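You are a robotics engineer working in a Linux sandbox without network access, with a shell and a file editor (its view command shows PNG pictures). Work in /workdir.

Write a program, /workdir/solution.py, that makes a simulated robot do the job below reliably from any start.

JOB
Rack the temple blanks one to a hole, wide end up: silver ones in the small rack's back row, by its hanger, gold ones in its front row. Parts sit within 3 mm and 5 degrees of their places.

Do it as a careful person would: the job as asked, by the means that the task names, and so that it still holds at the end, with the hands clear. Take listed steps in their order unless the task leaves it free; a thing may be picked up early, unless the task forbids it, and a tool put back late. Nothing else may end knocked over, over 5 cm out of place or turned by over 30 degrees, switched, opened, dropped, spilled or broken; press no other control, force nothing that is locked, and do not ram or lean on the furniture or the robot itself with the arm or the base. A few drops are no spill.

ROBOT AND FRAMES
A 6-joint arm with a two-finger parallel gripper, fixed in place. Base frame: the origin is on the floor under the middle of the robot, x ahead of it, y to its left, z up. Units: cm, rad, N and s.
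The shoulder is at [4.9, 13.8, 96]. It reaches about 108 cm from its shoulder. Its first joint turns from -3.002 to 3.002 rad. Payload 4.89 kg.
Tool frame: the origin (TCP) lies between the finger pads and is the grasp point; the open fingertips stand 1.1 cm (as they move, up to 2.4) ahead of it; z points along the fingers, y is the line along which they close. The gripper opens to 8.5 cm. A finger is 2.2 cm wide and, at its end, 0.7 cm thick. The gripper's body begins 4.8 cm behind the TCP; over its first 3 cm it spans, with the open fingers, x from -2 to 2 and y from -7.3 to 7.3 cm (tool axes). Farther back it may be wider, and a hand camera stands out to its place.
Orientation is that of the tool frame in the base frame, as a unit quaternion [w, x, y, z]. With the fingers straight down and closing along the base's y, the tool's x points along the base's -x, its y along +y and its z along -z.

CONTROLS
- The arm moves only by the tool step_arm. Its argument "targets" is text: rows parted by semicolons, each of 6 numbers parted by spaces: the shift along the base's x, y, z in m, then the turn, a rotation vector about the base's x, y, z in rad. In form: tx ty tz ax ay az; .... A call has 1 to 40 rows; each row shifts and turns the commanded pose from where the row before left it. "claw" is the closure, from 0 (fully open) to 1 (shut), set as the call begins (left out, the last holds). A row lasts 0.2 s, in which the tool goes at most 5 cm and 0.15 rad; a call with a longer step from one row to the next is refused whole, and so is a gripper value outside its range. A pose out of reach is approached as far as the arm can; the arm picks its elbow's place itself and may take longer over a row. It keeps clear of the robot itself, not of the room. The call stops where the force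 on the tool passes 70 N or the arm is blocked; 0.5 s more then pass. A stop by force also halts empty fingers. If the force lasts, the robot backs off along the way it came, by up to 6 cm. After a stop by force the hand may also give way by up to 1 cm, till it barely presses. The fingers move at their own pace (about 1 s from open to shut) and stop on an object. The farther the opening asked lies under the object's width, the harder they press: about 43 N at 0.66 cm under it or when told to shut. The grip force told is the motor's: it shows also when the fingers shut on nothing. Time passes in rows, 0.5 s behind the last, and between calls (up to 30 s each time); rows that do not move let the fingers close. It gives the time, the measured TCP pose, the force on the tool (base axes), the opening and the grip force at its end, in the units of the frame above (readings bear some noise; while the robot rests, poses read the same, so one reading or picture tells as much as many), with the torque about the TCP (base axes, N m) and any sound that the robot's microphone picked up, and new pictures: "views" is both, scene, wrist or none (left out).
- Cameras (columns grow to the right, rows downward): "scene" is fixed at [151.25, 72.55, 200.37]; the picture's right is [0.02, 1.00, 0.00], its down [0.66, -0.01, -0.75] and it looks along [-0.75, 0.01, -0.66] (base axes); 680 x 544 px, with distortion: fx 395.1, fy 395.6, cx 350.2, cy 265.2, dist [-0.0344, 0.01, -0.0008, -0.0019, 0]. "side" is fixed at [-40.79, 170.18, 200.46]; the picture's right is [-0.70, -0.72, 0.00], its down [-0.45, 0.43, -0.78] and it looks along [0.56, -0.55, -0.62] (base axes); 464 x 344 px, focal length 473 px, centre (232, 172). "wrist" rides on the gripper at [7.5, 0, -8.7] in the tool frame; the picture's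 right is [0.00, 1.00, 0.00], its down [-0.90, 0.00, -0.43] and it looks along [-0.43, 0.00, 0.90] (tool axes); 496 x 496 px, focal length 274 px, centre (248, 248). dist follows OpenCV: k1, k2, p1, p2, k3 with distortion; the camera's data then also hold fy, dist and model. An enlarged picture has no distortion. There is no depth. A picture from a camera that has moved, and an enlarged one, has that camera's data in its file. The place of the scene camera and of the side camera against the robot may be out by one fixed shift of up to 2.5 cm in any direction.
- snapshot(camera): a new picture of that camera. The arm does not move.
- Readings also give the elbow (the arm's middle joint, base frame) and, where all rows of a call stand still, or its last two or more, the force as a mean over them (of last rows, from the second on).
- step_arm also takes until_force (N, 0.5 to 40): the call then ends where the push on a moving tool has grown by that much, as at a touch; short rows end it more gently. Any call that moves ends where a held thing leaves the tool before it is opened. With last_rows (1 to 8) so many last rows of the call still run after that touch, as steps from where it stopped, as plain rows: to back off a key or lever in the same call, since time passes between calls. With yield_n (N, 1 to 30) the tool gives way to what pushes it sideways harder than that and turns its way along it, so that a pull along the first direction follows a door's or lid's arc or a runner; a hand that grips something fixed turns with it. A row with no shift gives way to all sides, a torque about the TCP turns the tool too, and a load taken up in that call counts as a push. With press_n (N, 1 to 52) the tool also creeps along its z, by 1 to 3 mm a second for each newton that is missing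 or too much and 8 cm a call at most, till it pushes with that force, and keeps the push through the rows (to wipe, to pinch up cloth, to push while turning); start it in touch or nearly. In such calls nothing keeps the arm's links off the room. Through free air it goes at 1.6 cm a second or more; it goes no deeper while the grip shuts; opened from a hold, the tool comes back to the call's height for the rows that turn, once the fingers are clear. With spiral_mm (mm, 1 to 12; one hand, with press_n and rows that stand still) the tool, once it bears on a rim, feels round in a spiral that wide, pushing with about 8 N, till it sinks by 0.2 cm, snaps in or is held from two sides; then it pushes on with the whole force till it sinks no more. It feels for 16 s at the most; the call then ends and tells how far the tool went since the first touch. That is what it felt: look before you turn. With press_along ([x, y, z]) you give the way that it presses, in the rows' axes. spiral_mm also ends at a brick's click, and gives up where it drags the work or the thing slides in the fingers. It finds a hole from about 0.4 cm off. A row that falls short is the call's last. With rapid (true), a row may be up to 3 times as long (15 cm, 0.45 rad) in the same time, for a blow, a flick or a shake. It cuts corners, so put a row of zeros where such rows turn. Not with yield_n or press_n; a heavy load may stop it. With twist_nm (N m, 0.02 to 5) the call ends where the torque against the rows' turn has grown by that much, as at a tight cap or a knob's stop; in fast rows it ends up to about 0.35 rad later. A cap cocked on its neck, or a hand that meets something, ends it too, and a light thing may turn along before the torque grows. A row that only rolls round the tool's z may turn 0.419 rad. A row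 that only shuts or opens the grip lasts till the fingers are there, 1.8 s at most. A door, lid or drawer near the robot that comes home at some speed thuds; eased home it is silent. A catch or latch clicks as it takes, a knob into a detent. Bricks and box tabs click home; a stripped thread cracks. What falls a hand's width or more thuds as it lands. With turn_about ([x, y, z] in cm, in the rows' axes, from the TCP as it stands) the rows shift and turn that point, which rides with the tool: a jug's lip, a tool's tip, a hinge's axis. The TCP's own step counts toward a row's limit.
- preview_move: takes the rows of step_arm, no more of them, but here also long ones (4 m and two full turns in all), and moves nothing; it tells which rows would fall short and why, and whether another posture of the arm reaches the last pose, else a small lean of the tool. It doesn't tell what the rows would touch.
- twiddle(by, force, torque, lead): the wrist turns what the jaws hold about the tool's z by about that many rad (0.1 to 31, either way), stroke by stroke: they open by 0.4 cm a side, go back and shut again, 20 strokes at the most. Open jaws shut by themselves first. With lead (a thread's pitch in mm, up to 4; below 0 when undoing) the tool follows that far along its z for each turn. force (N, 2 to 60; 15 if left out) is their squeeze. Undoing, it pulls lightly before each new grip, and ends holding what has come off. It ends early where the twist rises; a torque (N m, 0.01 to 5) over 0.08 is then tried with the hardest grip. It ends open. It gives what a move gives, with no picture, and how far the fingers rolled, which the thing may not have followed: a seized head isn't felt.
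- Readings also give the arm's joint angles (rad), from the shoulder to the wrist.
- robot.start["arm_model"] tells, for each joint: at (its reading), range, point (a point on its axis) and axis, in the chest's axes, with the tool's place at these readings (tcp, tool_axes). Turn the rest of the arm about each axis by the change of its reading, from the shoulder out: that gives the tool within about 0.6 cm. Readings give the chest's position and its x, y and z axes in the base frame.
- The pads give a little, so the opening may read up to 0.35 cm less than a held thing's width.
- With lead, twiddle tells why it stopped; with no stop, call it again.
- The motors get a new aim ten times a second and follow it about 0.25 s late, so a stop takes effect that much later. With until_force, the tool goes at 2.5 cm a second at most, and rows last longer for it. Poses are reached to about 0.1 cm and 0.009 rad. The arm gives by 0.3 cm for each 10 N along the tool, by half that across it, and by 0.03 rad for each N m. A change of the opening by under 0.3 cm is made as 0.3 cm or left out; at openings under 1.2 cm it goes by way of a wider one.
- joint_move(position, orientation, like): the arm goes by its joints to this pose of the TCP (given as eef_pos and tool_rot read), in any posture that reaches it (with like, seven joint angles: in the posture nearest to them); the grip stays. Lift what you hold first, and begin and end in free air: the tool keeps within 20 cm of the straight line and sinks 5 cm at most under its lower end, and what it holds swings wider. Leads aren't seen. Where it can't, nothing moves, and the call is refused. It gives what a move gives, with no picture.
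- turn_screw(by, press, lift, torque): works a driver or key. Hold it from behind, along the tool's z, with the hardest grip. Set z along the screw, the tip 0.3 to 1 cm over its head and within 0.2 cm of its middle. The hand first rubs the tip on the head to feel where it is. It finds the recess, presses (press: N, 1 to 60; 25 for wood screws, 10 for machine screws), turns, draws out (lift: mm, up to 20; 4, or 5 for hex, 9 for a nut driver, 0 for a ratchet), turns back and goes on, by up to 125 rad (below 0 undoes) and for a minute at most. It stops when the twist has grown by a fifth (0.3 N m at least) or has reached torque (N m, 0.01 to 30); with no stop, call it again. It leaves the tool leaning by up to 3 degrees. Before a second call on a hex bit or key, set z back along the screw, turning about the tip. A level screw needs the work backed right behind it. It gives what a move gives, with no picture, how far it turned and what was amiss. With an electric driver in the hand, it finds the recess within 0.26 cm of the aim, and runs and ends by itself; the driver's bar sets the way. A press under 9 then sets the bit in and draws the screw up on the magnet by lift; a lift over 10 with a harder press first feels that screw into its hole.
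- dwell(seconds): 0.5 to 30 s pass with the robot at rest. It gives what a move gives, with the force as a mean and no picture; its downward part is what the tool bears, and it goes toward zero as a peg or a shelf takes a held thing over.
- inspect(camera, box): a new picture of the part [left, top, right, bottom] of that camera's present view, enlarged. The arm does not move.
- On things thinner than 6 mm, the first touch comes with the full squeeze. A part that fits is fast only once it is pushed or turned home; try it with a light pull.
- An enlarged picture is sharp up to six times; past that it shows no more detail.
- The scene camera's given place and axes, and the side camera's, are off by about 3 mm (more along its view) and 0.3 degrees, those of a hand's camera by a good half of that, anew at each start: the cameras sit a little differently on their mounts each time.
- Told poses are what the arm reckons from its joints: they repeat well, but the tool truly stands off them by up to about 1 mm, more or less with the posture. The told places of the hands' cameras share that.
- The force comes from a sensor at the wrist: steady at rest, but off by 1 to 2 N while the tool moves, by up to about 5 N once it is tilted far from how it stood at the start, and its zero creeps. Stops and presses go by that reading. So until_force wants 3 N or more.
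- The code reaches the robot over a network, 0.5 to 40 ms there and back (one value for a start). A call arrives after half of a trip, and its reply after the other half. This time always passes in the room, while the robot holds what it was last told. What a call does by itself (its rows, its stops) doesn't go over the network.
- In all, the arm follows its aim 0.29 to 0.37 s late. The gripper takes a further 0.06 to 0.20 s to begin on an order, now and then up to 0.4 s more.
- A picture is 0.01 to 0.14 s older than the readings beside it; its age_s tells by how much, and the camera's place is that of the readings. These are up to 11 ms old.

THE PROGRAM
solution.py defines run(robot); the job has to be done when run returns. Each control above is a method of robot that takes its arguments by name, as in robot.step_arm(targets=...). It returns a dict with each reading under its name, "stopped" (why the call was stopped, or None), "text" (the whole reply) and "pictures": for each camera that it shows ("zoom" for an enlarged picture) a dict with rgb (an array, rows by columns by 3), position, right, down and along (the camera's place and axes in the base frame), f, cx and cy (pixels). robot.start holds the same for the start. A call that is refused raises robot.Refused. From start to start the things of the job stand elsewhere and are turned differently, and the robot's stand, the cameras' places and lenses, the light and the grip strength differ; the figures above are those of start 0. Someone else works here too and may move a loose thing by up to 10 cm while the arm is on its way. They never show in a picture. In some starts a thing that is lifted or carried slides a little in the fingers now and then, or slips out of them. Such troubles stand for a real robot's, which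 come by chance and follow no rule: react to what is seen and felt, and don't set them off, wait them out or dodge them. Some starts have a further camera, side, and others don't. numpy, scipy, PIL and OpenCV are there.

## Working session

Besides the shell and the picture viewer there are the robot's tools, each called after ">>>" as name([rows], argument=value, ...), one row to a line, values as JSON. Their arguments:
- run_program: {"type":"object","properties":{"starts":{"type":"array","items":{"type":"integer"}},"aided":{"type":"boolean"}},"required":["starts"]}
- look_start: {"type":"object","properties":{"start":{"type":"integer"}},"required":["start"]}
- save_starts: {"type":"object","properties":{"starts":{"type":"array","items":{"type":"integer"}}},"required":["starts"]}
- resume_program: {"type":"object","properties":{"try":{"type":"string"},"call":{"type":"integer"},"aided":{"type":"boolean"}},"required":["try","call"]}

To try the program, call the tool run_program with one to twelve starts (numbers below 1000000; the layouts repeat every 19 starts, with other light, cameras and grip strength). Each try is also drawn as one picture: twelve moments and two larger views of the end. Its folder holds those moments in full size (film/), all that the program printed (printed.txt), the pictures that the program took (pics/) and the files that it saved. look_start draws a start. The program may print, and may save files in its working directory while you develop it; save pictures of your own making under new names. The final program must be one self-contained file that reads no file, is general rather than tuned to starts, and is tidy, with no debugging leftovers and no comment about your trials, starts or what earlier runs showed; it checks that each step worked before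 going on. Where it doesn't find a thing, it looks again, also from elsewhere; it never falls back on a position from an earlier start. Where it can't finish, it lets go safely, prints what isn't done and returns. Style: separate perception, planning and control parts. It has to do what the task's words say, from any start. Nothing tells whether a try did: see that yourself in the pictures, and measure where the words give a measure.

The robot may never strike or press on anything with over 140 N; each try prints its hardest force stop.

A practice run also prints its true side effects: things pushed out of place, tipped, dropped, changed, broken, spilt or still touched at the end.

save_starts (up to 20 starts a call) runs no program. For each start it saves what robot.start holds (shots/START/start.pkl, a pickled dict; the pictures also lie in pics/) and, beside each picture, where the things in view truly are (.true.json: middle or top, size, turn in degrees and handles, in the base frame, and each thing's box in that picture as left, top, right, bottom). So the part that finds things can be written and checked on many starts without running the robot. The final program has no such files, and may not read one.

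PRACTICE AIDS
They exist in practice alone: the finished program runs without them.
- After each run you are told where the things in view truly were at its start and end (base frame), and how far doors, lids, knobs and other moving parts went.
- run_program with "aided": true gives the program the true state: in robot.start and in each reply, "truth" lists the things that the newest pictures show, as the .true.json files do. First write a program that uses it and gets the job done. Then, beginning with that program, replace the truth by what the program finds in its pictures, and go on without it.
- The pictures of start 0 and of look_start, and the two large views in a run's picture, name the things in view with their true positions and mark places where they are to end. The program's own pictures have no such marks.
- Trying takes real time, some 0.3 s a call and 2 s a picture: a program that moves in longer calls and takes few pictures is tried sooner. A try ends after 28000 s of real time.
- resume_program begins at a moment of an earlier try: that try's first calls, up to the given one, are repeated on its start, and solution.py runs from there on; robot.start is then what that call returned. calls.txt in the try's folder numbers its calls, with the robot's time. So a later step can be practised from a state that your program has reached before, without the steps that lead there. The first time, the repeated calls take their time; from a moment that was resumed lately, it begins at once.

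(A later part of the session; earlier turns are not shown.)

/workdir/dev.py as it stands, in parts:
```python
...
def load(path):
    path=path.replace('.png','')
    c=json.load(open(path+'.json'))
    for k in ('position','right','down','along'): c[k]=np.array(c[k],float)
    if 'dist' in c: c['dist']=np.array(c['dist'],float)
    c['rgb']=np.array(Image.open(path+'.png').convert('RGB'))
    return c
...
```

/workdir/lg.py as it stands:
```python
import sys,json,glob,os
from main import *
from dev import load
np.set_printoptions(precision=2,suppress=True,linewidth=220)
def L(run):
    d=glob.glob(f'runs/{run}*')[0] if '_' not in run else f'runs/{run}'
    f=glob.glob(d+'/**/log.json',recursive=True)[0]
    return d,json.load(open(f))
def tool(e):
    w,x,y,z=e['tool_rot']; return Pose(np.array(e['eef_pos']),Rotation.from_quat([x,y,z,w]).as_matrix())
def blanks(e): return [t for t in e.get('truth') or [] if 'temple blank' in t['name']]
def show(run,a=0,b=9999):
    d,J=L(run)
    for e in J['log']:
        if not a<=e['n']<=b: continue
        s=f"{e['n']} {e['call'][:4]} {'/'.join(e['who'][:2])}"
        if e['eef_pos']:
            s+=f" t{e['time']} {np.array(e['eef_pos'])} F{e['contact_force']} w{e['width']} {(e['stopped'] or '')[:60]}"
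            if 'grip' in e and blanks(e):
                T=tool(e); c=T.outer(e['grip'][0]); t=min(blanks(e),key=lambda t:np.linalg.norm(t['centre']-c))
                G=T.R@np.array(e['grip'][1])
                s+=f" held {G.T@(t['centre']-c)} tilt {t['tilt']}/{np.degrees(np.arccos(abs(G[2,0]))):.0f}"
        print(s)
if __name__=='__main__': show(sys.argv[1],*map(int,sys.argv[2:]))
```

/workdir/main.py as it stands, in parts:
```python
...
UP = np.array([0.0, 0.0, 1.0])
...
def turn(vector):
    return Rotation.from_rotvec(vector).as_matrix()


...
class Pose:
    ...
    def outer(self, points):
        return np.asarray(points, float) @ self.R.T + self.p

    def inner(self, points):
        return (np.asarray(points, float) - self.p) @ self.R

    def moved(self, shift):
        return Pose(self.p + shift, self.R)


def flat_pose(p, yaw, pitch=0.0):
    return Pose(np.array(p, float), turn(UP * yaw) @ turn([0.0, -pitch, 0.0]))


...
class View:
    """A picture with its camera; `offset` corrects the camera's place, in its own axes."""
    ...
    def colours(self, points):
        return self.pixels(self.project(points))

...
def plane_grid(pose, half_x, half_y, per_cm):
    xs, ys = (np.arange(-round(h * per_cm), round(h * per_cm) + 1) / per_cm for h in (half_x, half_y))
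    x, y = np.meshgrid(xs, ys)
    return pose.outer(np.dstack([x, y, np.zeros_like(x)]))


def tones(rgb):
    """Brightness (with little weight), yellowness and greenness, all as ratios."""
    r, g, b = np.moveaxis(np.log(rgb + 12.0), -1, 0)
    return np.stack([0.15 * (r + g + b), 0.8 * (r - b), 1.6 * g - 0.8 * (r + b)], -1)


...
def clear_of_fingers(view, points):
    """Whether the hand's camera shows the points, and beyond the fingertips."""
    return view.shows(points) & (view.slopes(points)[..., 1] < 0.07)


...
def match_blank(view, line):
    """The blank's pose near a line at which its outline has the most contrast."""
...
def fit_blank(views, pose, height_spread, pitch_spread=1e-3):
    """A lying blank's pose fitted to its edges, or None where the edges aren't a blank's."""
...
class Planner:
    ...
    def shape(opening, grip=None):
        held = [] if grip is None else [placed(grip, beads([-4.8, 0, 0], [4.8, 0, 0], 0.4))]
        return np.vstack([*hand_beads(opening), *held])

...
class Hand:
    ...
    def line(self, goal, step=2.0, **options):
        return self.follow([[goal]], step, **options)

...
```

View /workdir/tmp.png

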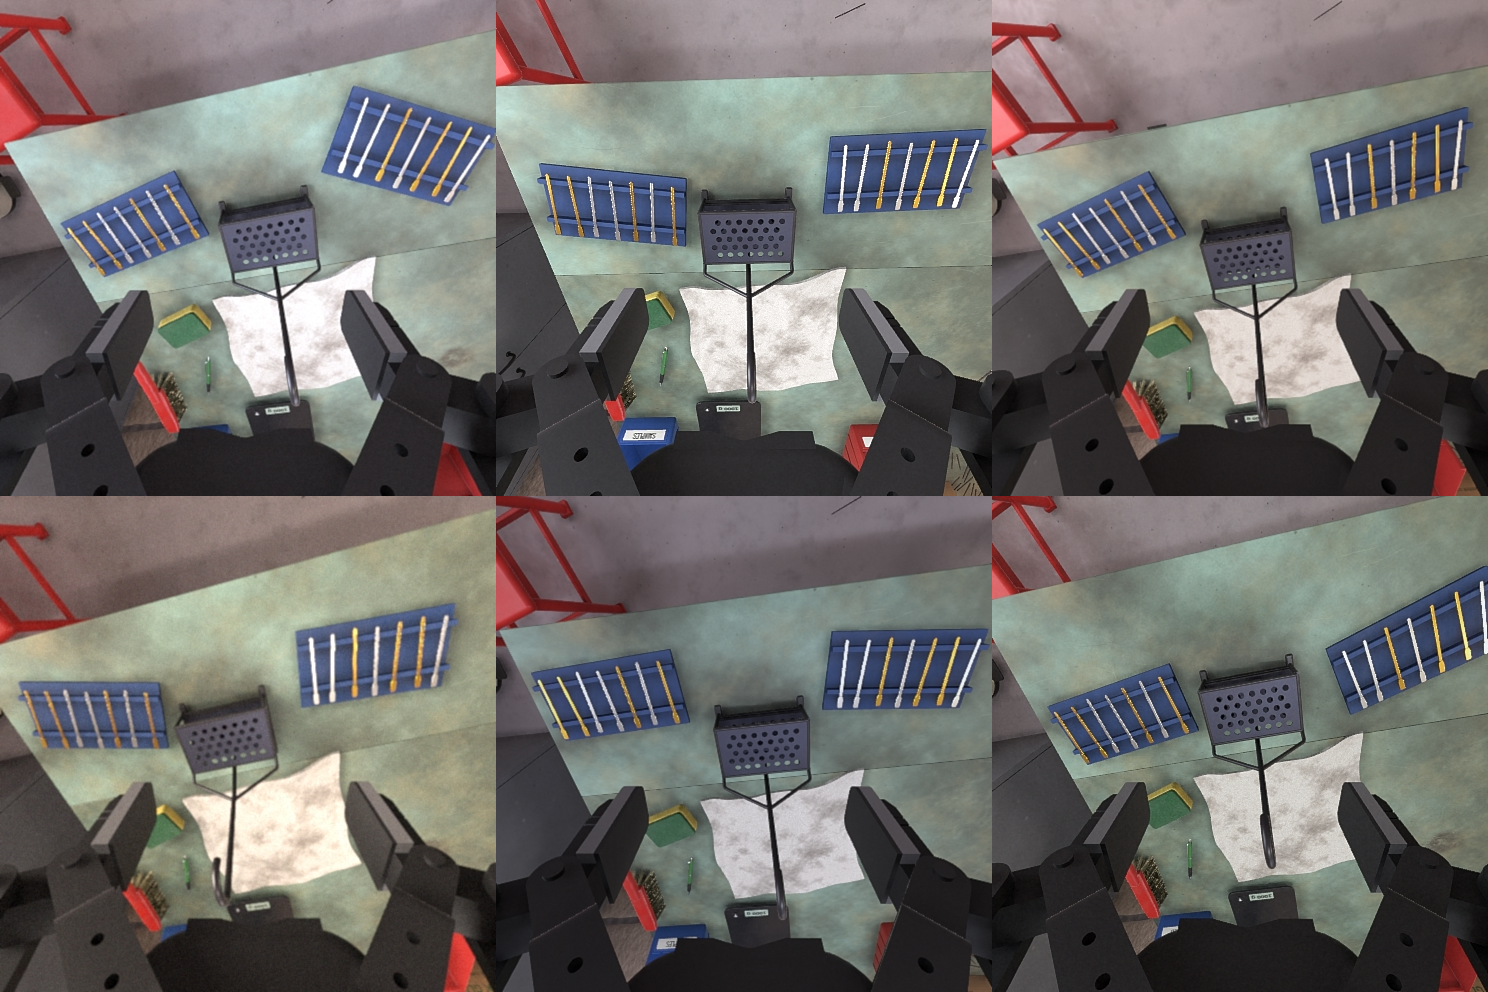

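```bash
cd /workdir && cat > dv.py <<'E'
from lg import *
from PIL import Image
def pics(run):
    "call number -> View of the program's pictures"
    d,J=L(run); log=J['log']
    files=sorted(f for f in glob.glob(d+'/pics/*.json') if '/000_' not in f and 'true' not in f)
    calls=[e for e in log if e['call'] in ('snapshot','inspect')]
    return {e['n']:f[:-5] for e,f in zip(calls,files)},log
def view(P,log,n): return View(load(P[n]),np.array(log[-1]['offset']))
def last_pose(log,n):
    return next(tool(e) for e in log[n-1::-1] if e['eef_pos'])
def save(ims,cols,name='tmp.png'):
    ims=[np.asarray(i).clip(0,255).astype(np.uint8) for i in ims]; h=max(i.shape[0] for i in ims); w=max(i.shape[1] for i in ims)
    o=np.zeros((h*((len(ims)+cols-1)//cols),w*cols,3),np.uint8)
    for k,i in enumerate(ims): o[k//cols*h:k//cols*h+i.shape[0],k%cols*w:k%cols*w+i.shape[1]]=i
    Image.fromarray(o).save(name)
E
python - <<'E'
from dv import *
P,log=pics('008_start37')
print([ (n,log[n-1]['who'][:2]) for n in P][:8])
b=flat_pose([75.8,27.0,76],np.radians(-37))
ims=[]
for n,z in ((169,1.95),(169,0.5),(7,1.95),(10,1.95)):
    v=view(P,log,n); im=v.colours(plane_grid(b.moved(UP*z),13,8,28))[::-1].copy()
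    for x in range(-12,13):
        cv2.line(im,((x+13)*28,0),((x+13)*28,8 if x%5 else 20),(255,0,0),1)
    for y in range(-7,8):
        cv2.line(im,(0,(8-y)*28),(10 if y%5 else 25,(8-y)*28),(255,0,0),1); cv2.line(im,(354,(8-y)*28),(374,(8-y)*28),(255,0,0),1)
    ims.append(im)
save(ims,2)
T=tool(log[169]); print(b.inner(T.p), b.R.T@T.R)
print(b.inner(T.outer([[x,y,2.39] for x in (-1.1,1.1) for y in (-1.375,1.375)])))
E
```

```text
[(2, ['look', 'locate_rack']), (3, ['zoom', 'locate_rack']), (6, ['look', 'scan_board']), (7, ['zoom', 'scan_board']), (9, ['look', 'scan_board']), (10, ['zoom', 'scan_board']), (12, ['look', '_pick']), (17, ['look', '_insert'])]
[-9.81 -0.21  3.36] [[ 0.02 -1.   -0.02]
 [-0.77 -0.03  0.64]
 [-0.64  0.   -0.77]]
[[ -8.51   2.2    2.22]
 [-11.26   2.12   2.23]
 [ -8.46   0.51   0.81]
 [-11.21   0.43   0.82]]
```

View /workdir/tmp.png

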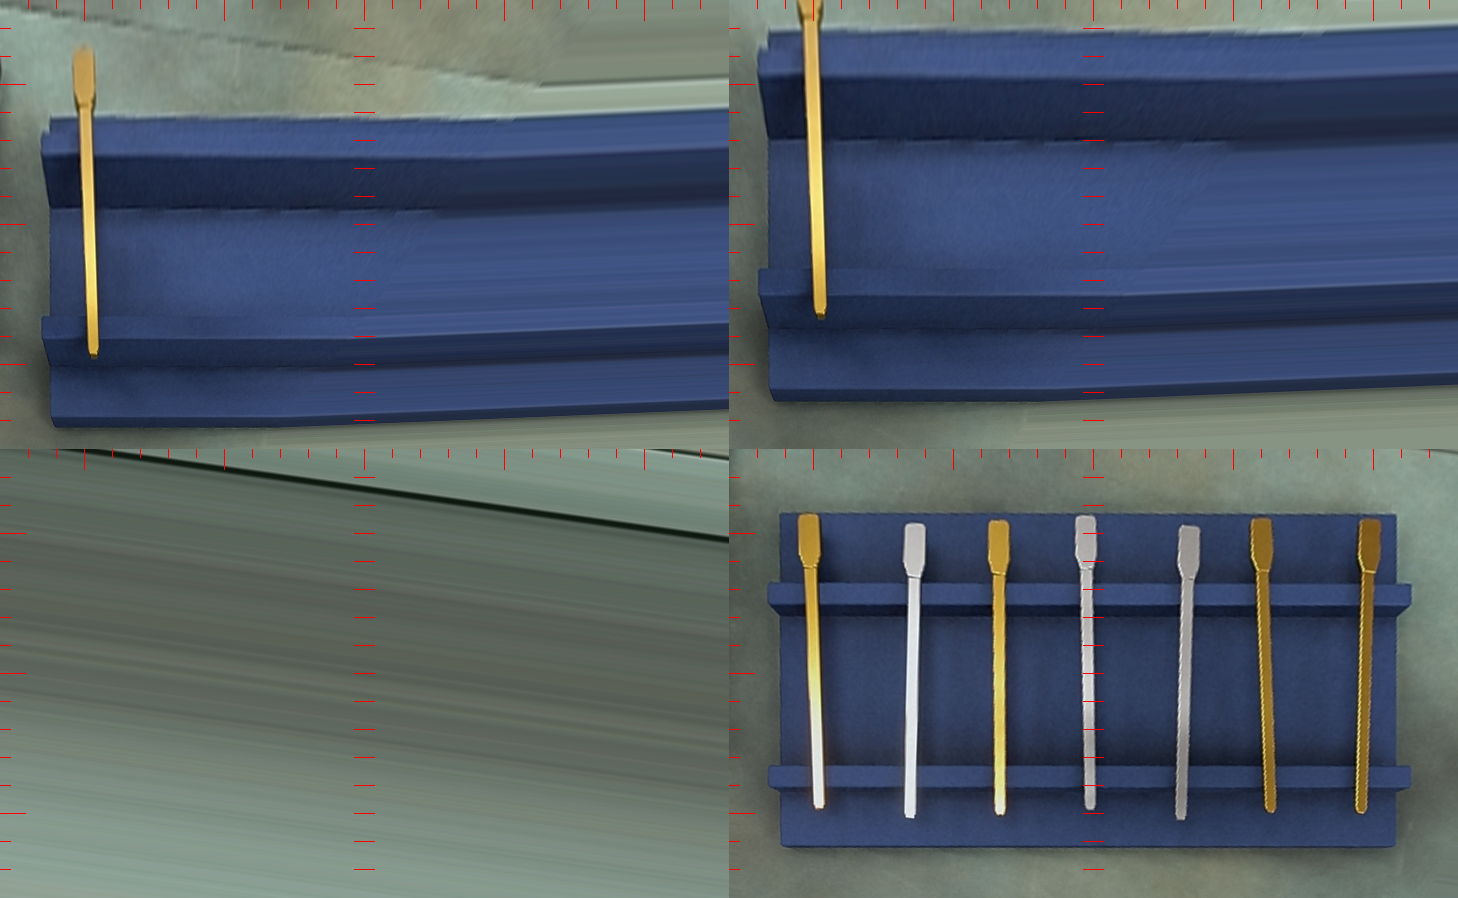

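```bash
cd /workdir && cat > hov.py <<'E'
from dv import *
def hovers(pattern):
    for p in sorted(glob.glob(f'runs/{pattern}')):
        run=os.path.basename(p); P,log=pics(run)
        for n in P:
            e=log[n-1]
            if e['who'][0]=='look' and 'insert' in e['who'][1] and 'grip' in e and e['call']=='snapshot':
                yield run,n,view(P,log,n),last_pose(log,n),Pose(np.array(e['grip'][0]),np.array(e['grip'][1])),log
E
python - <<'E'
from hov import *
ims=[]
for k,(run,n,v,T,g,log) in enumerate(hovers('008*')):
    if k%4 and (run[-2:],n) not in (('32',78),('25',43),('21',111),('34',105)): continue
    G=T@g
    im=v.colours(plane_grid(Pose(G.outer([0,0,0.12]),G.R@turn(UP*np.pi/2)),0.8,6.6,34)).copy()
    for s in (-5.2,3.3,5.2): y=int((6.6-s)*34); cv2.line(im,(0,y),(8,y),(255,0,0),1)
    cv2.putText(im,f'{run[-2:]}:{n}',(0,445),0,0.4,(255,0,0)); ims.append(im)
print(len(ims)); save(ims,20)
E
```

```text
37
```

View /workdir/tmp.png

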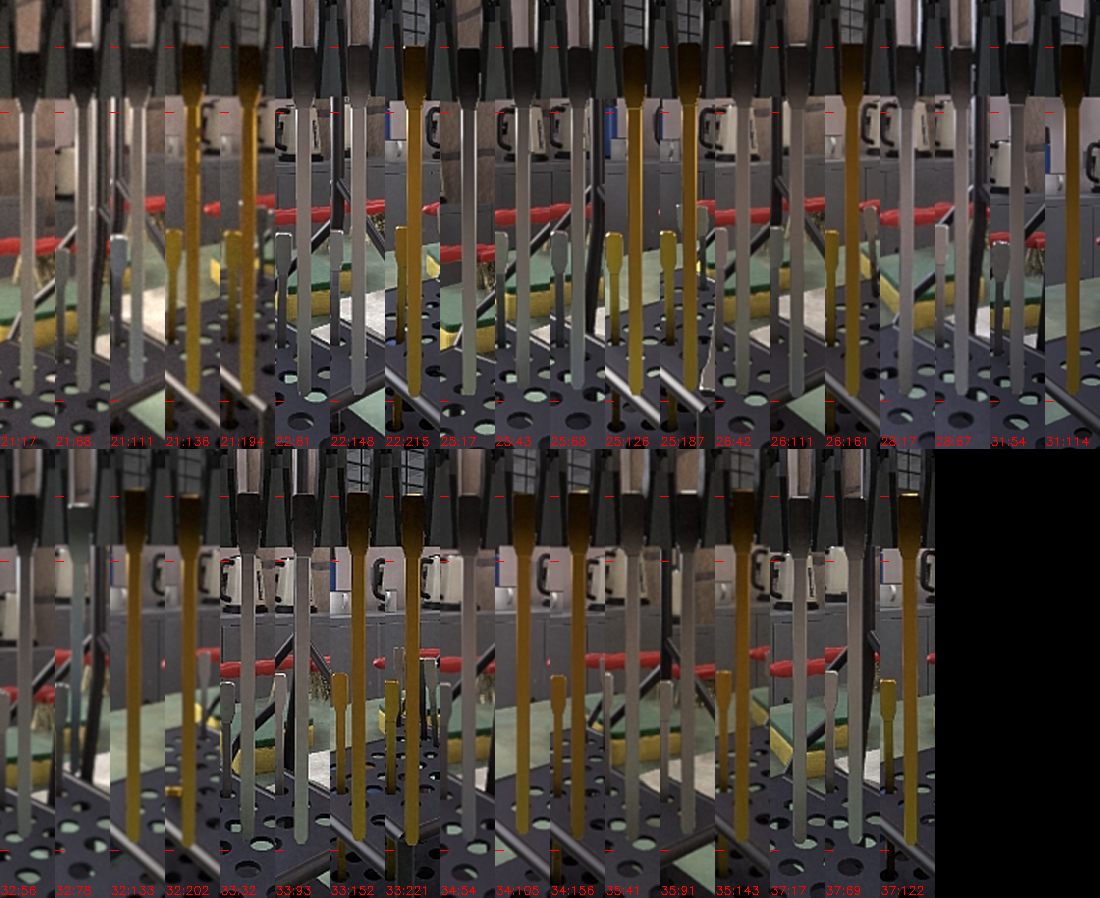

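```bash
cd /workdir && cat > t_held.py <<'E'
from hov import *
def steps(v,G,s):
    line=np.array([[[x,y,0.0] for x in s] for y in (-0.08,0,0.08)])
    c=np.log(v.colours(G.outer(line)).mean(0)+20)
    return np.linalg.norm(gaussian_filter1d(c,0.05/abs(s[1]-s[0]),axis=0,order=1),axis=1)/abs(s[1]-s[0])
def first(s,g,th):
    pk=np.flatnonzero((g[1:-1]>th)&(g[1:-1]>=g[:-2])&(g[1:-1]>=g[2:]))
    return (s[pk[0]+1],g[pk[0]+1],g[:max(pk[0]-8,1)].max()) if len(pk) else (np.nan,0,0)
last=None
for run,n,v,T,g,log in hovers(sys.argv[1]):
    G=T@g
    s=np.arange(0,-8,-0.02); a=first(s,steps(v,G,s),1.6)
    s=np.arange(4.3,6.5,0.02); gg=steps(v,G,s); b=s[gg.argmax()]
    if run!=last: print('\n'+run[2:3],run[-2:],end=': ')
    last=run
    print(f'{a[0]+5.2:+.2f}/{b-5.2:+.2f}({a[1]:.0f},{a[2]:.1f})',end=' ')
E
python t_held.py '008*' | sed 's/+0\./+./g; s/-0\./-./g'
```

```text
8 21: +.12/-.12(5,0.6) +.24/-.00(3,0.6) +.34/+.06(2,0.7) +.18/+.10(3,0.5) +.20/+.02(5,0.6) +.16/-.04(4,0.5) +.46/+.02(4,0.5) +.16/+.02(6,1.4) +.16/+.10(6,1.4) +.12/-.06(8,0.7) +.28/+.10(4,1.4) +.16/+.10(4,1.1) +.14/+.08(6,0.7) +.48/+.10(2,1.0) 
8 22: +.16/+.06(7,0.4) +.10/-.00(4,0.5) +.22/+.02(2,0.5) +.16/+.06(2,0.3) +.10/+.12(6,0.3) +.04/+.04(6,0.3) +.10/+.10(12,0.3) +.12/+.06(8,0.8) +.10/+.12(4,0.7) +.14/+.12(9,0.5) +.10/+.06(4,0.5) +2.10/+.02(2,1.4) +.14/+.06(9,0.5) +.06/+.06(7,0.5) 
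8 25: +.12/+.02(7,0.4) +.10/+.06(7,0.4) +.26/+.04(3,0.6) +.00/+.04(3,0.3) +.26/+.04(4,0.1) +.06/+.04(3,0.6) +.28/+.14(6,0.3) +.10/+.10(11,0.4) +.20/+.12(4,1.4) +.16/+.14(10,0.6) +.10/+.12(6,2.0) +.06/+.02(10,0.6) +.24/+.18(7,0.7) +.32/+.16(2,0.8) 
8 26: -.24/+.10(11,1.5) +.22/+.10(2,0.4) +.14/+.10(3,0.4) +.18/+.10(3,0.3) +.16/+.12(5,0.2) +.02/+.02(4,0.3) -.02/+.06(6,0.2) +.26/+.12(7,0.5) +.16/+.20(7,0.4) +.14/+.16(7,0.4) +.08/+.14(7,0.6) +.18/+.16(5,1.1) +.10/+.14(7,0.4) +.10/+.12(9,0.5) 
8 28: +.18/+.08(2,0.6) +.10/+.12(3,0.6) +.10/+.08(2,0.5) +.10/+.10(2,0.7) +.12/-.00(5,0.5) 
8 31: +.16/+.14(4,0.3) +.18/+.14(3,0.5) +.22/+.12(5,0.8) +.14/+.14(5,0.2) +.14/+.12(4,0.3) +.40/+.08(5,0.3) -.04/-.00(5,0.3) +.16/+.12(4,0.3) 
8 32: +.36/+.12(2,0.6) +.26/+.18(3,0.6) +.14/+.16(4,1.2) +.32/+.08(2,0.8) +4.66/-.30(2,0.8) +.06/-.02(4,0.3) +2.14/-.08(2,1.3) +4.18/+.20(2,0.4) +1.34/+.22(3,1.3) +.20/+.20(8,0.8) +1.92/+.20(2,1.3) +4.30/-.02(2,1.5) +4.72/-.04(2,0.3) -.08/-.04(6,0.8) 
8 33: +.24/+.16(2,0.7) +.24/+.12(2,0.8) +.18/+.14(3,0.7) +.12/+.08(6,0.4) +.16/+.12(6,0.5) +.12/+.06(6,0.6) +.06/+.10(13,0.4) +.10/+.10(9,0.6) +.16/+.10(6,0.7) +.22/+.14(8,0.7) +.06/+.04(4,0.7) +.10/+.04(4,0.8) +.08/-.00(9,0.8) +.06/+.04(10,0.8) 
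8 34: -.22/+.10(9,1.5) +.22/+.06(4,0.4) -.10/+.10(2,1.5) +.20/+.06(5,0.4) +.16/+.06(8,0.2) +.26/+.10(2,0.5) +.16/+.08(11,0.3) +.42/+.10(4,0.5) +.14/+.18(5,2.2) +.26/+.12(4,0.4) +.24/+.10(8,0.4) +.28/+.12(4,0.3) +.12/+.02(7,0.4) 
8 35: -.12/+.16(11,1.0) +.12/+.16(4,0.5) +.16/+.10(3,0.5) +.16/+.16(3,0.4) +.18/+.14(6,0.5) +.20/+.14(3,0.4) +.40/+.10(3,0.3) +.20/+.22(4,0.6) +.16/+.14(4,0.6) +.20/+.18(4,0.6) +.20/+.16(4,0.6) +.16/+.18(4,0.6) +.20/+.24(4,0.7) +.30/+.20(3,0.7) 
8 37: +.14/-.04(6,1.1) +1.30/+.02(3,1.3) +.14/+.04(2,0.8) +.16/+.04(3,0.5) +.14/-.00(4,0.8) +.12/-.06(4,1.1) +.10/+.02(5,1.2) +.10/+.02(4,0.9) +.12/+.04(2,0.7) +.14/+.04(3,0.7) +.10/-.02(3,0.9) +.10/-.02(4,0.7) 
```

```bash
cd /workdir && cat > t_col.py <<'E'
from dv import *
import pickle
D=[]
for p in sorted(glob.glob('runs/00[78]*')):
    run=os.path.basename(p); P,log=pics(run)
    for n in P:
        e=log[n-1]
        if not (('pick' in e['who'][1] and n%2) or e['who'][:2]==['zoom','scan_board']): continue
        v=view(P,log,n)
        for t in blanks(e):
            if t['tilt']<85: continue
            for sg in (0,):
                pose=flat_pose(t['centre'],np.radians(t['yaw']+90))
                if not clear_of_fingers(v,pose.outer([[-5,0,0],[5,0,0]])).all(): continue
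                pose=fit_blank([v],match_blank(v,pose),0.15)
                if pose is None: continue
                pts=np.array([[[s,y,0.15] for s in np.linspace(-4.6,4.8,40)] for y in (-0.1,0,0.1)])
                D.append((run,n,t['name'][0],v.colours(pose.outer(pts)).reshape(-1,3)))
pickle.dump(D,open('col.pkl','wb')); print(len(D))
E
time python t_col.py; python - <<'E'
import pickle; from main import *
np.set_printoptions(precision=2,suppress=True,linewidth=200)
D=pickle.load(open('col.pkl','rb'))
for c in 'gs':
    F=[]
    for run,n,k,rgb in D:
        if k!=c: continue
        t=tones(rgb); F.append([*np.percentile(t[:,1],[25,50,75]),np.median(t[:,2]),np.percentile(rgb,75)])
    F=np.array(F); print(c,len(F)); print(np.percentile(F,[0,1,10,50,90,99,100],axis=0).T)
E
```

```text
209
g 113
[[  0.     0.01   0.09   0.61   0.89   0.96   0.97]
 [  0.01   0.1    0.45   0.78   0.95   1.01   1.01]
 [  0.04   0.49   0.76   0.9    0.98   1.04   1.08]
 [  0.01   0.1    0.38   0.49   0.54   0.57   0.58]
 [126.3  140.04 170.23 227.42 254.94 255.   255.  ]]
s 96
[[ -0.04  -0.04  -0.     0.01   0.07   0.1    0.1 ]
 [ -0.03  -0.03   0.     0.02   0.08   0.11   0.11]
 [ -0.03  -0.01   0.     0.03   0.1    0.12   0.12]
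 [ -0.03  -0.02  -0.01   0.     0.01   0.03   0.03]
 [164.42 168.88 195.11 243.04 255.   255.   255.  ]]
real	0m6.819s
user	0m6.726s
sys	0m0.133s
```

```bash
cd /workdir && ls -la . src runs && cat build.sh && wc -l src/* && cat src/a_head.py src/b_see.py
```

```text
.:
total 1668
drwxr-xr-x  8 agent agent    4096 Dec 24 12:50 .
drwxr-xr-x 22 root  root     4096 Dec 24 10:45 ..
-rwxr-xr-x  1 agent agent     253 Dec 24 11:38 build.sh
-rw-r--r--  1 agent agent    2987 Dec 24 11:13 calib.py
-rw-r--r--  1 agent agent    1129 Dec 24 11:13 calib2.py
-rw-r--r--  1 agent agent  310950 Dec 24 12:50 col.pkl
-rw-r--r--  1 agent agent    1222 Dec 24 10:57 dev.py
-rw-r--r--  1 agent agent     872 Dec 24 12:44 dv.py
-rw-r--r--  1 agent agent     402 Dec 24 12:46 hov.py
-rw-r--r--  1 agent agent     349 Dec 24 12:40 ins.py
-rw-r--r--  1 agent agent    1237 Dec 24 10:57 kin.py
-rw-r--r--  1 agent agent    1199 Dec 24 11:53 lg.py
-rw-r--r--  1 agent agent   47154 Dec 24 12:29 main.py
-rw-r--r--  1 agent agent     324 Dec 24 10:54 mont.py
-rw-r--r--  1 agent agent    1347 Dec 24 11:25 ov.py
drwxr-xr-x  2 agent agent    4096 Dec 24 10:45 pics
-rw-r--r--  1 agent agent    1033 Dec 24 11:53 pl.py
-rw-r--r--  1 agent agent    1206 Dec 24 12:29 rel.py
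drwxr-xr-x 31 agent agent    4096 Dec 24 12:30 runs
drwxr-xr-x 21 agent agent    4096 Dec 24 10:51 shots
-rw-r--r--  1 agent agent    1058 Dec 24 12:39 slip.py
-rw-r--r--  1 agent agent   51836 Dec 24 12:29 solution.py
drwxr-xr-x  2 agent agent    4096 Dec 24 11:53 src
drwxr-xr-x  3 agent agent    4096 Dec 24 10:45 start0
-rw-r--r--  1 agent agent    1330 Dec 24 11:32 t2.py
-rw-r--r--  1 agent agent    1189 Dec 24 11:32 t3.py
-rw-r--r--  1 agent agent     766 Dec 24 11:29 t_cal.py
-rw-r--r--  1 agent agent     877 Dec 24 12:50 t_col.py
-rw-r--r--  1 agent agent     768 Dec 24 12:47 t_held.py
-rw-r--r--  1 agent agent    1981 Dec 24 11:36 t_ov.py
-rw-r--r--  1 agent agent    3014 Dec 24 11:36 t_plan.py
-rw-r--r--  1 agent agent    2325 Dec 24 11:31 t_see.py
drwxr-xr-x  2 agent agent    4096 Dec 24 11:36 tmp
-rw-r--r--  1 agent agent 1167496 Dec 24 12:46 tmp.png

runs:
total 124
drwxr-xr-x 31 agent agent 4096 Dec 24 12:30 .
drwxr-xr-x  8 agent agent 4096 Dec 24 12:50 ..
drwxr-xr-x  3 agent agent 4096 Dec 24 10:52 002_start1
drwxr-xr-x  4 agent agent 4096 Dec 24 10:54 003_start0
drwxr-xr-x  4 agent agent 4096 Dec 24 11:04 004_start7
drwxr-xr-x  4 agent agent 4096 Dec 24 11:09 005_start7
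drwxr-xr-x  4 agent agent 4096 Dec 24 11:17 006_start1
drwxr-xr-x  4 agent agent 4096 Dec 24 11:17 006_start13
drwxr-xr-x  4 agent agent 4096 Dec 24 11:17 006_start15
drwxr-xr-x  4 agent agent 4096 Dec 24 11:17 006_start17
drwxr-xr-x  4 agent agent 4096 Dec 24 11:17 006_start2
drwxr-xr-x  4 agent agent 4096 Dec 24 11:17 006_start9
drwxr-xr-x  4 agent agent 4096 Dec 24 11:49 007_start20
drwxr-xr-x  4 agent agent 4096 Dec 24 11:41 007_start7
drwxr-xr-x  4 agent agent 4096 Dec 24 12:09 008_start21
drwxr-xr-x  4 agent agent 4096 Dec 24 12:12 008_start22
drwxr-xr-x  4 agent agent 4096 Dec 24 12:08 008_start25
drwxr-xr-x  4 agent agent 4096 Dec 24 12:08 008_start26
drwxr-xr-x  4 agent agent 4096 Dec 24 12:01 008_start28
drwxr-xr-x  4 agent agent 4096 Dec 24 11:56 008_start29
drwxr-xr-x  4 agent agent 4096 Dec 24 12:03 008_start31
drwxr-xr-x  4 agent agent 4096 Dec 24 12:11 008_start32
drwxr-xr-x  4 agent agent 4096 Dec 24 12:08 008_start33
drwxr-xr-x  4 agent agent 4096 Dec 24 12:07 008_start34
drwxr-xr-x  4 agent agent 4096 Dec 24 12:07 008_start35
drwxr-xr-x  4 agent agent 4096 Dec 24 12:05 008_start37
drwxr-xr-x  4 agent agent 4096 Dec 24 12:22 009_start26
drwxr-xr-x  4 agent agent 4096 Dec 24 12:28 009_start33
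drwxr-xr-x  4 agent agent 4096 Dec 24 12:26 009_start35
drwxr-xr-x  4 agent agent 4096 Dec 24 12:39 010_start33
drwxr-xr-x  4 agent agent 4096 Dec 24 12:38 010_start35

src:
total 72
drwxr-xr-x 2 agent agent  4096 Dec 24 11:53 .
drwxr-xr-x 8 agent agent  4096 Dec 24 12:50 ..
-rw-r--r-- 1 agent agent  3275 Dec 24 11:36 a_head.py
-rw-r--r-- 1 agent agent  6098 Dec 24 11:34 b_see.py
-rw-r--r-- 1 agent agent 11135 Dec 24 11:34 c_see.py
-rw-r--r-- 1 agent agent    50 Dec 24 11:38 d_see.py
-rw-r--r-- 1 agent agent 15884 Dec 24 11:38 e_plan.py
-rw-r--r-- 1 agent agent  4047 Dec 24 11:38 f_ctl.py
-rw-r--r-- 1 agent agent  6665 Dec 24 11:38 g_job.py
-rw-r--r-- 1 agent agent  2626 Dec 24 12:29 x_rel.py
-rw-r--r-- 1 agent agent  2056 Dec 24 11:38 z_dev.py
#!/bin/sh
cd /workdir/src; cat a_head.py b_see.py c_see.py d_see.py e_plan.py f_ctl.py g_job.py > ../main.py
if [ "$1" = final ]; then cp ../main.py ../solution.py; else cat ../main.py z_dev.py $1 > ../solution.py; fi
cd ..; python -c "import solution"
  109 src/a_head.py
  132 src/b_see.py
  210 src/c_see.py
    4 src/d_see.py
  318 src/e_plan.py
   96 src/f_ctl.py
  159 src/g_job.py
   72 src/x_rel.py
   59 src/z_dev.py
 1159 total
"""Rack the temple blanks, wide end up: silver in the back row, gold in the front row.

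Lengths are in cm and angles in rad. The parts: geometry, perception, planning, control, the job.
"""
import itertools
from dataclasses import dataclass, replace

import cv2
import numpy as np
from scipy.ndimage import gaussian_filter1d, maximum_filter
from scipy.optimize import least_squares
from scipy.spatial.transform import Rotation

# ======================================================================================
# Geometry: the sizes of the things, and poses
# ======================================================================================

UP = np.array([0.0, 0.0, 1.0])
BENCH_GUESS = 76.0              # only to aim the first look; the height is then measured

# The hand, in the tool frame.
FULL_OPENING = 8.5
TIPS_OPEN, TIPS_SHUT = 1.1, 2.39
PAD_HALF_WIDTH = 1.1
CAMERA_PLACE = np.array([7.5, 0.0, -8.8])
CAMERA_AXES = np.array([[0.0, 1.0, 0.0], [-0.903, 0.0, -0.43], [-0.43, 0.0, 0.903]]).T

# A blank, along its axis from its middle towards the wide end.
HALF_LENGTH, NECK = 5.2, 3.3
SHAFT_WIDTH, HEAD_WIDTH, THICKNESS = 0.45, 0.8, 0.3

# A board; the height of its ribs is over the bench.
BOARD_HALF = np.array([11.5, 6.2])
RIB_HEIGHT = 1.95
BETWEEN_RIBS = -0.65            # where a blank on a board is free between the two ribs

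# The rack: x along the rows, y towards the hanger, origin amid the holes of the top plate.
PLATE_HEIGHT, HOLE_DEPTH, HOLE_RADIUS = 7.0, 5.0, 0.47
HOLES = np.array([[[1.6 * (k - 3) + (0.4 if row % 2 else -0.4), 1.386 * (row - 2), 0.0]
                   for k in range(7)] for row in range(5)])
ROW_OF = {"silver": 4, "gold": 0}
HANGER = np.array([[0, 5.25, -5], [0, 5.25, 21.2], [0, 4.6, 22.6], [0, 3.05, 23.15],
                   [0, 1.5, 22.6], [0, 0.85, 20.3]])
BRACES = np.array([[-7, 4.2, 0], [-6.8, 5.25, 1.5], [0, 5.25, 7.1], [6.8, 5.25, 1.5], [7, 4.2, 0]])


def unit(v):
    return v / np.linalg.norm(v, axis=-1, keepdims=True)


def level(v):
    return unit(v * np.array([1.0, 1.0, 0.0]))


def heading(angle):
    return np.array([np.cos(angle), np.sin(angle), 0.0])


def azimuth(v):
    return np.arctan2(v[1], v[0])


def turn(vector):
    return Rotation.from_rotvec(vector).as_matrix()


def turn_between(start, end):
    return Rotation.from_matrix(end @ start.T).as_rotvec()


def axes_from(x, z):
    return np.stack([x, np.cross(z, x), z], axis=1)


@dataclass(frozen=True, eq=False)
class Pose:
    p: np.ndarray
    R: np.ndarray

    def __matmul__(self, other):
        return Pose(self.p + self.R @ other.p, self.R @ other.R)

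    def inverse(self):
        return Pose(-self.R.T @ self.p, self.R.T)

    def outer(self, points):
        return np.asarray(points, float) @ self.R.T + self.p

    def inner(self, points):
        return (np.asarray(points, float) - self.p) @ self.R

    def moved(self, shift):
        return Pose(self.p + shift, self.R)


def flat_pose(p, yaw, pitch=0.0):
    return Pose(np.array(p, float), turn(UP * yaw) @ turn([0.0, -pitch, 0.0]))


@dataclass(frozen=True, eq=False)
class Blank:
    """Its pose has x towards the wide end and z through the flat of it."""
    pose: Pose
    colour: str

    def at(self, s):
        return self.pose.outer([s, 0.0, 0.0])


# ======================================================================================
# Perception
# ======================================================================================

OPPONENTS = np.array([[0.2, 0.2, 0.2], [0.6, 0.0, -0.6], [-0.9, 1.8, -0.9]]) / 255


class View:
    """A picture with its camera; `offset` corrects the camera's place, in its own axes."""

    def __init__(self, picture, offset=(0.0, 0.0, 0.0)):
        self.rgb = np.asarray(picture["rgb"], np.float32)
        axes = np.stack([np.asarray(picture[k], float) for k in ("right", "down", "along")], 1)
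        self.camera = Pose(np.asarray(picture["position"], float) + axes @ offset, axes)
        self.focal = np.array([picture["f"], picture.get("fy", picture["f"])])
        self.centre = np.array([picture["cx"], picture["cy"]])
        self.dist = picture.get("dist")
        self.size = np.array(self.rgb.shape[1::-1])

    def slopes(self, points):
        q = self.camera.inner(points)
        return q[..., :2] / np.maximum(q[..., 2:], 1e-3)

    def project(self, points):
        xy = self.slopes(points)
        if self.dist is not None:
            r2 = np.minimum((xy ** 2).sum(-1, keepdims=True), 2.0)
            xy = xy * (1 + self.dist[0] * r2 + self.dist[1] * r2 ** 2)
        return xy * self.focal + self.centre

    def shows(self, points):
        uv = self.project(points)
        return ((uv > 2) & (uv < self.size - 2)).all(-1)

    def pixels(self, uv):
        uv = np.clip(uv - 0.5, -10, 10000).astype(np.float32)
        return cv2.remap(self.rgb, uv[..., 0], uv[..., 1], cv2.INTER_CUBIC,
                         borderMode=cv2.BORDER_REPLICATE).clip(0, 255)

    def colours(self, points):
        return self.pixels(self.project(points))

    def at_height(self, point, z):
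        """The point of the same line of sight that has the height z."""
        sight = point - self.camera.p
        return self.camera.p + sight * (z - self.camera.p[2]) / sight[2]


def plane_grid(pose, half_x, half_y, per_cm):
    xs, ys = (np.arange(-round(h * per_cm), round(h * per_cm) + 1) / per_cm for h in (half_x, half_y))
    x, y = np.meshgrid(xs, ys)
    return pose.outer(np.dstack([x, y, np.zeros_like(x)]))


def tones(rgb):
    """Brightness (with little weight), yellowness and greenness, all as ratios."""
    r, g, b = np.moveaxis(np.log(rgb + 12.0), -1, 0)
    return np.stack([0.15 * (r + g + b), 0.8 * (r - b), 1.6 * g - 0.8 * (r + b)], -1)


def is_blue(rgb):
    r, g, b = np.moveaxis(rgb + 8.0, -1, 0)
    return (b > 1.35 * r) & (b > 1.2 * g)


def edge_profiles(view, points, outward, reach, step=0.02):
    """Edge strength across an outline, at shifts of up to `reach` from each of its points."""
    shifts = np.arange(-reach - 3 * step, reach + 3.5 * step, step)
    across = view.colours(points[:, None] + shifts[:, None] * outward[:, None]) @ OPPONENTS.T
    slope = gaussian_filter1d(across, 1.5, axis=1, order=1)[:, 3:-3]
    return shifts[3:-3], np.linalg.norm(slope, axis=-1)


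def nearest_edges(view, points, outward, reach):
    """The shift of each outline point to its edge, and a weight for it."""
    shifts, strength = edge_profiles(view, points, outward, reach)
    best = strength[:, 1:-1].argmax(1) + 1
    before, peak, after = (strength[np.arange(len(best)), best + k] for k in (-1, 0, 1))
    is_peak = (peak >= before) & (peak >= after) & view.shows(points)
    fraction = np.clip(0.5 * (after - before) / (2 * peak - before - after + 1e-9), -1, 1)
    weight = is_peak * np.minimum(peak / (0.5 * np.median(peak) + 1e-6), 1.0)
    return shifts[best] + fraction * (shifts[1] - shifts[0]), weight


def fit_outline(views, outline, start, spread, reaches):
    """Fit the parameters of `outline` (giving points and outward directions) to the views.

    Gives the parameters and, for each view and point, whether an edge lies on the outline there.
    """
    start, x = np.array(start, float), np.array(start, float)
    for reach in reaches:
        points, outward = outline(x)
        matches = []
        for view in views:
            shift, weight = nearest_edges(view, points, outward, reach)
            matches.append((view, points + shift[:, None] * outward, weight))
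        along = np.cross(outward, unit(points - views[0].camera.p))

        def errors(params):
            moved = outline(params)[0]
            parts = [(params - start) / spread]
            for view, edge, weight in matches:
                normal = unit(np.cross(along, edge - view.camera.p))
                parts.append(weight * ((moved - edge) * normal).sum(1) / 0.03)
            return np.concatenate(parts)

        result = least_squares(errors, x, loss="soft_l1", x_scale=spread, max_nfev=15)
        x = result.x
    close = np.abs(result.fun[len(x):]).reshape(len(views), -1) < 2.0
    return x, close & (np.array([weight for _, _, weight in matches]) > 0.3)


def camera_offset(view, tool, width):
    """How far the hand's camera sits from its told place, by the edges of the open pads."""
    points, outward = [], []
    for side in (-1, 1):
        y = side * width / 2
        for t in np.linspace(0, 1, 12):
            points += [[-PAD_HALF_WIDTH, y, 0.5 - 2.2 * t], [1.2 * t - 0.6, y, TIPS_OPEN],
                       [PAD_HALF_WIDTH, y + side * 0.13, 0.4 - 2.8 * t]]
            outward += [[-1, 0, 0], [0, 0, 1], [0, -side, 0]]
    points, outward = tool.outer(points), np.array(outward) @ tool.R.T
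    trials = np.array(list(itertools.product(np.arange(-0.6, 0.61, 0.06), repeat=3)))
    seen = points - (trials @ view.camera.R.T)[:, None]
    lit, dark = (np.log(view.colours(seen + k * outward) + 12.0).mean(-1) for k in (0.07, -0.07))
    contrast = (lit - dark).reshape(len(trials), -1, 3)
    score = np.minimum(np.abs(contrast[..., :2]), 0.4).sum((1, 2)) - np.maximum(contrast[..., 2], -0.4).sum(1)
    offset, on_edge = fit_outline([view], lambda x: (points - view.camera.R @ x, outward),
                                  trials[score.argmax()], np.full(3, 0.3), (0.14, 0.1))
    return offset if on_edge.mean() > 0.7 else None
```

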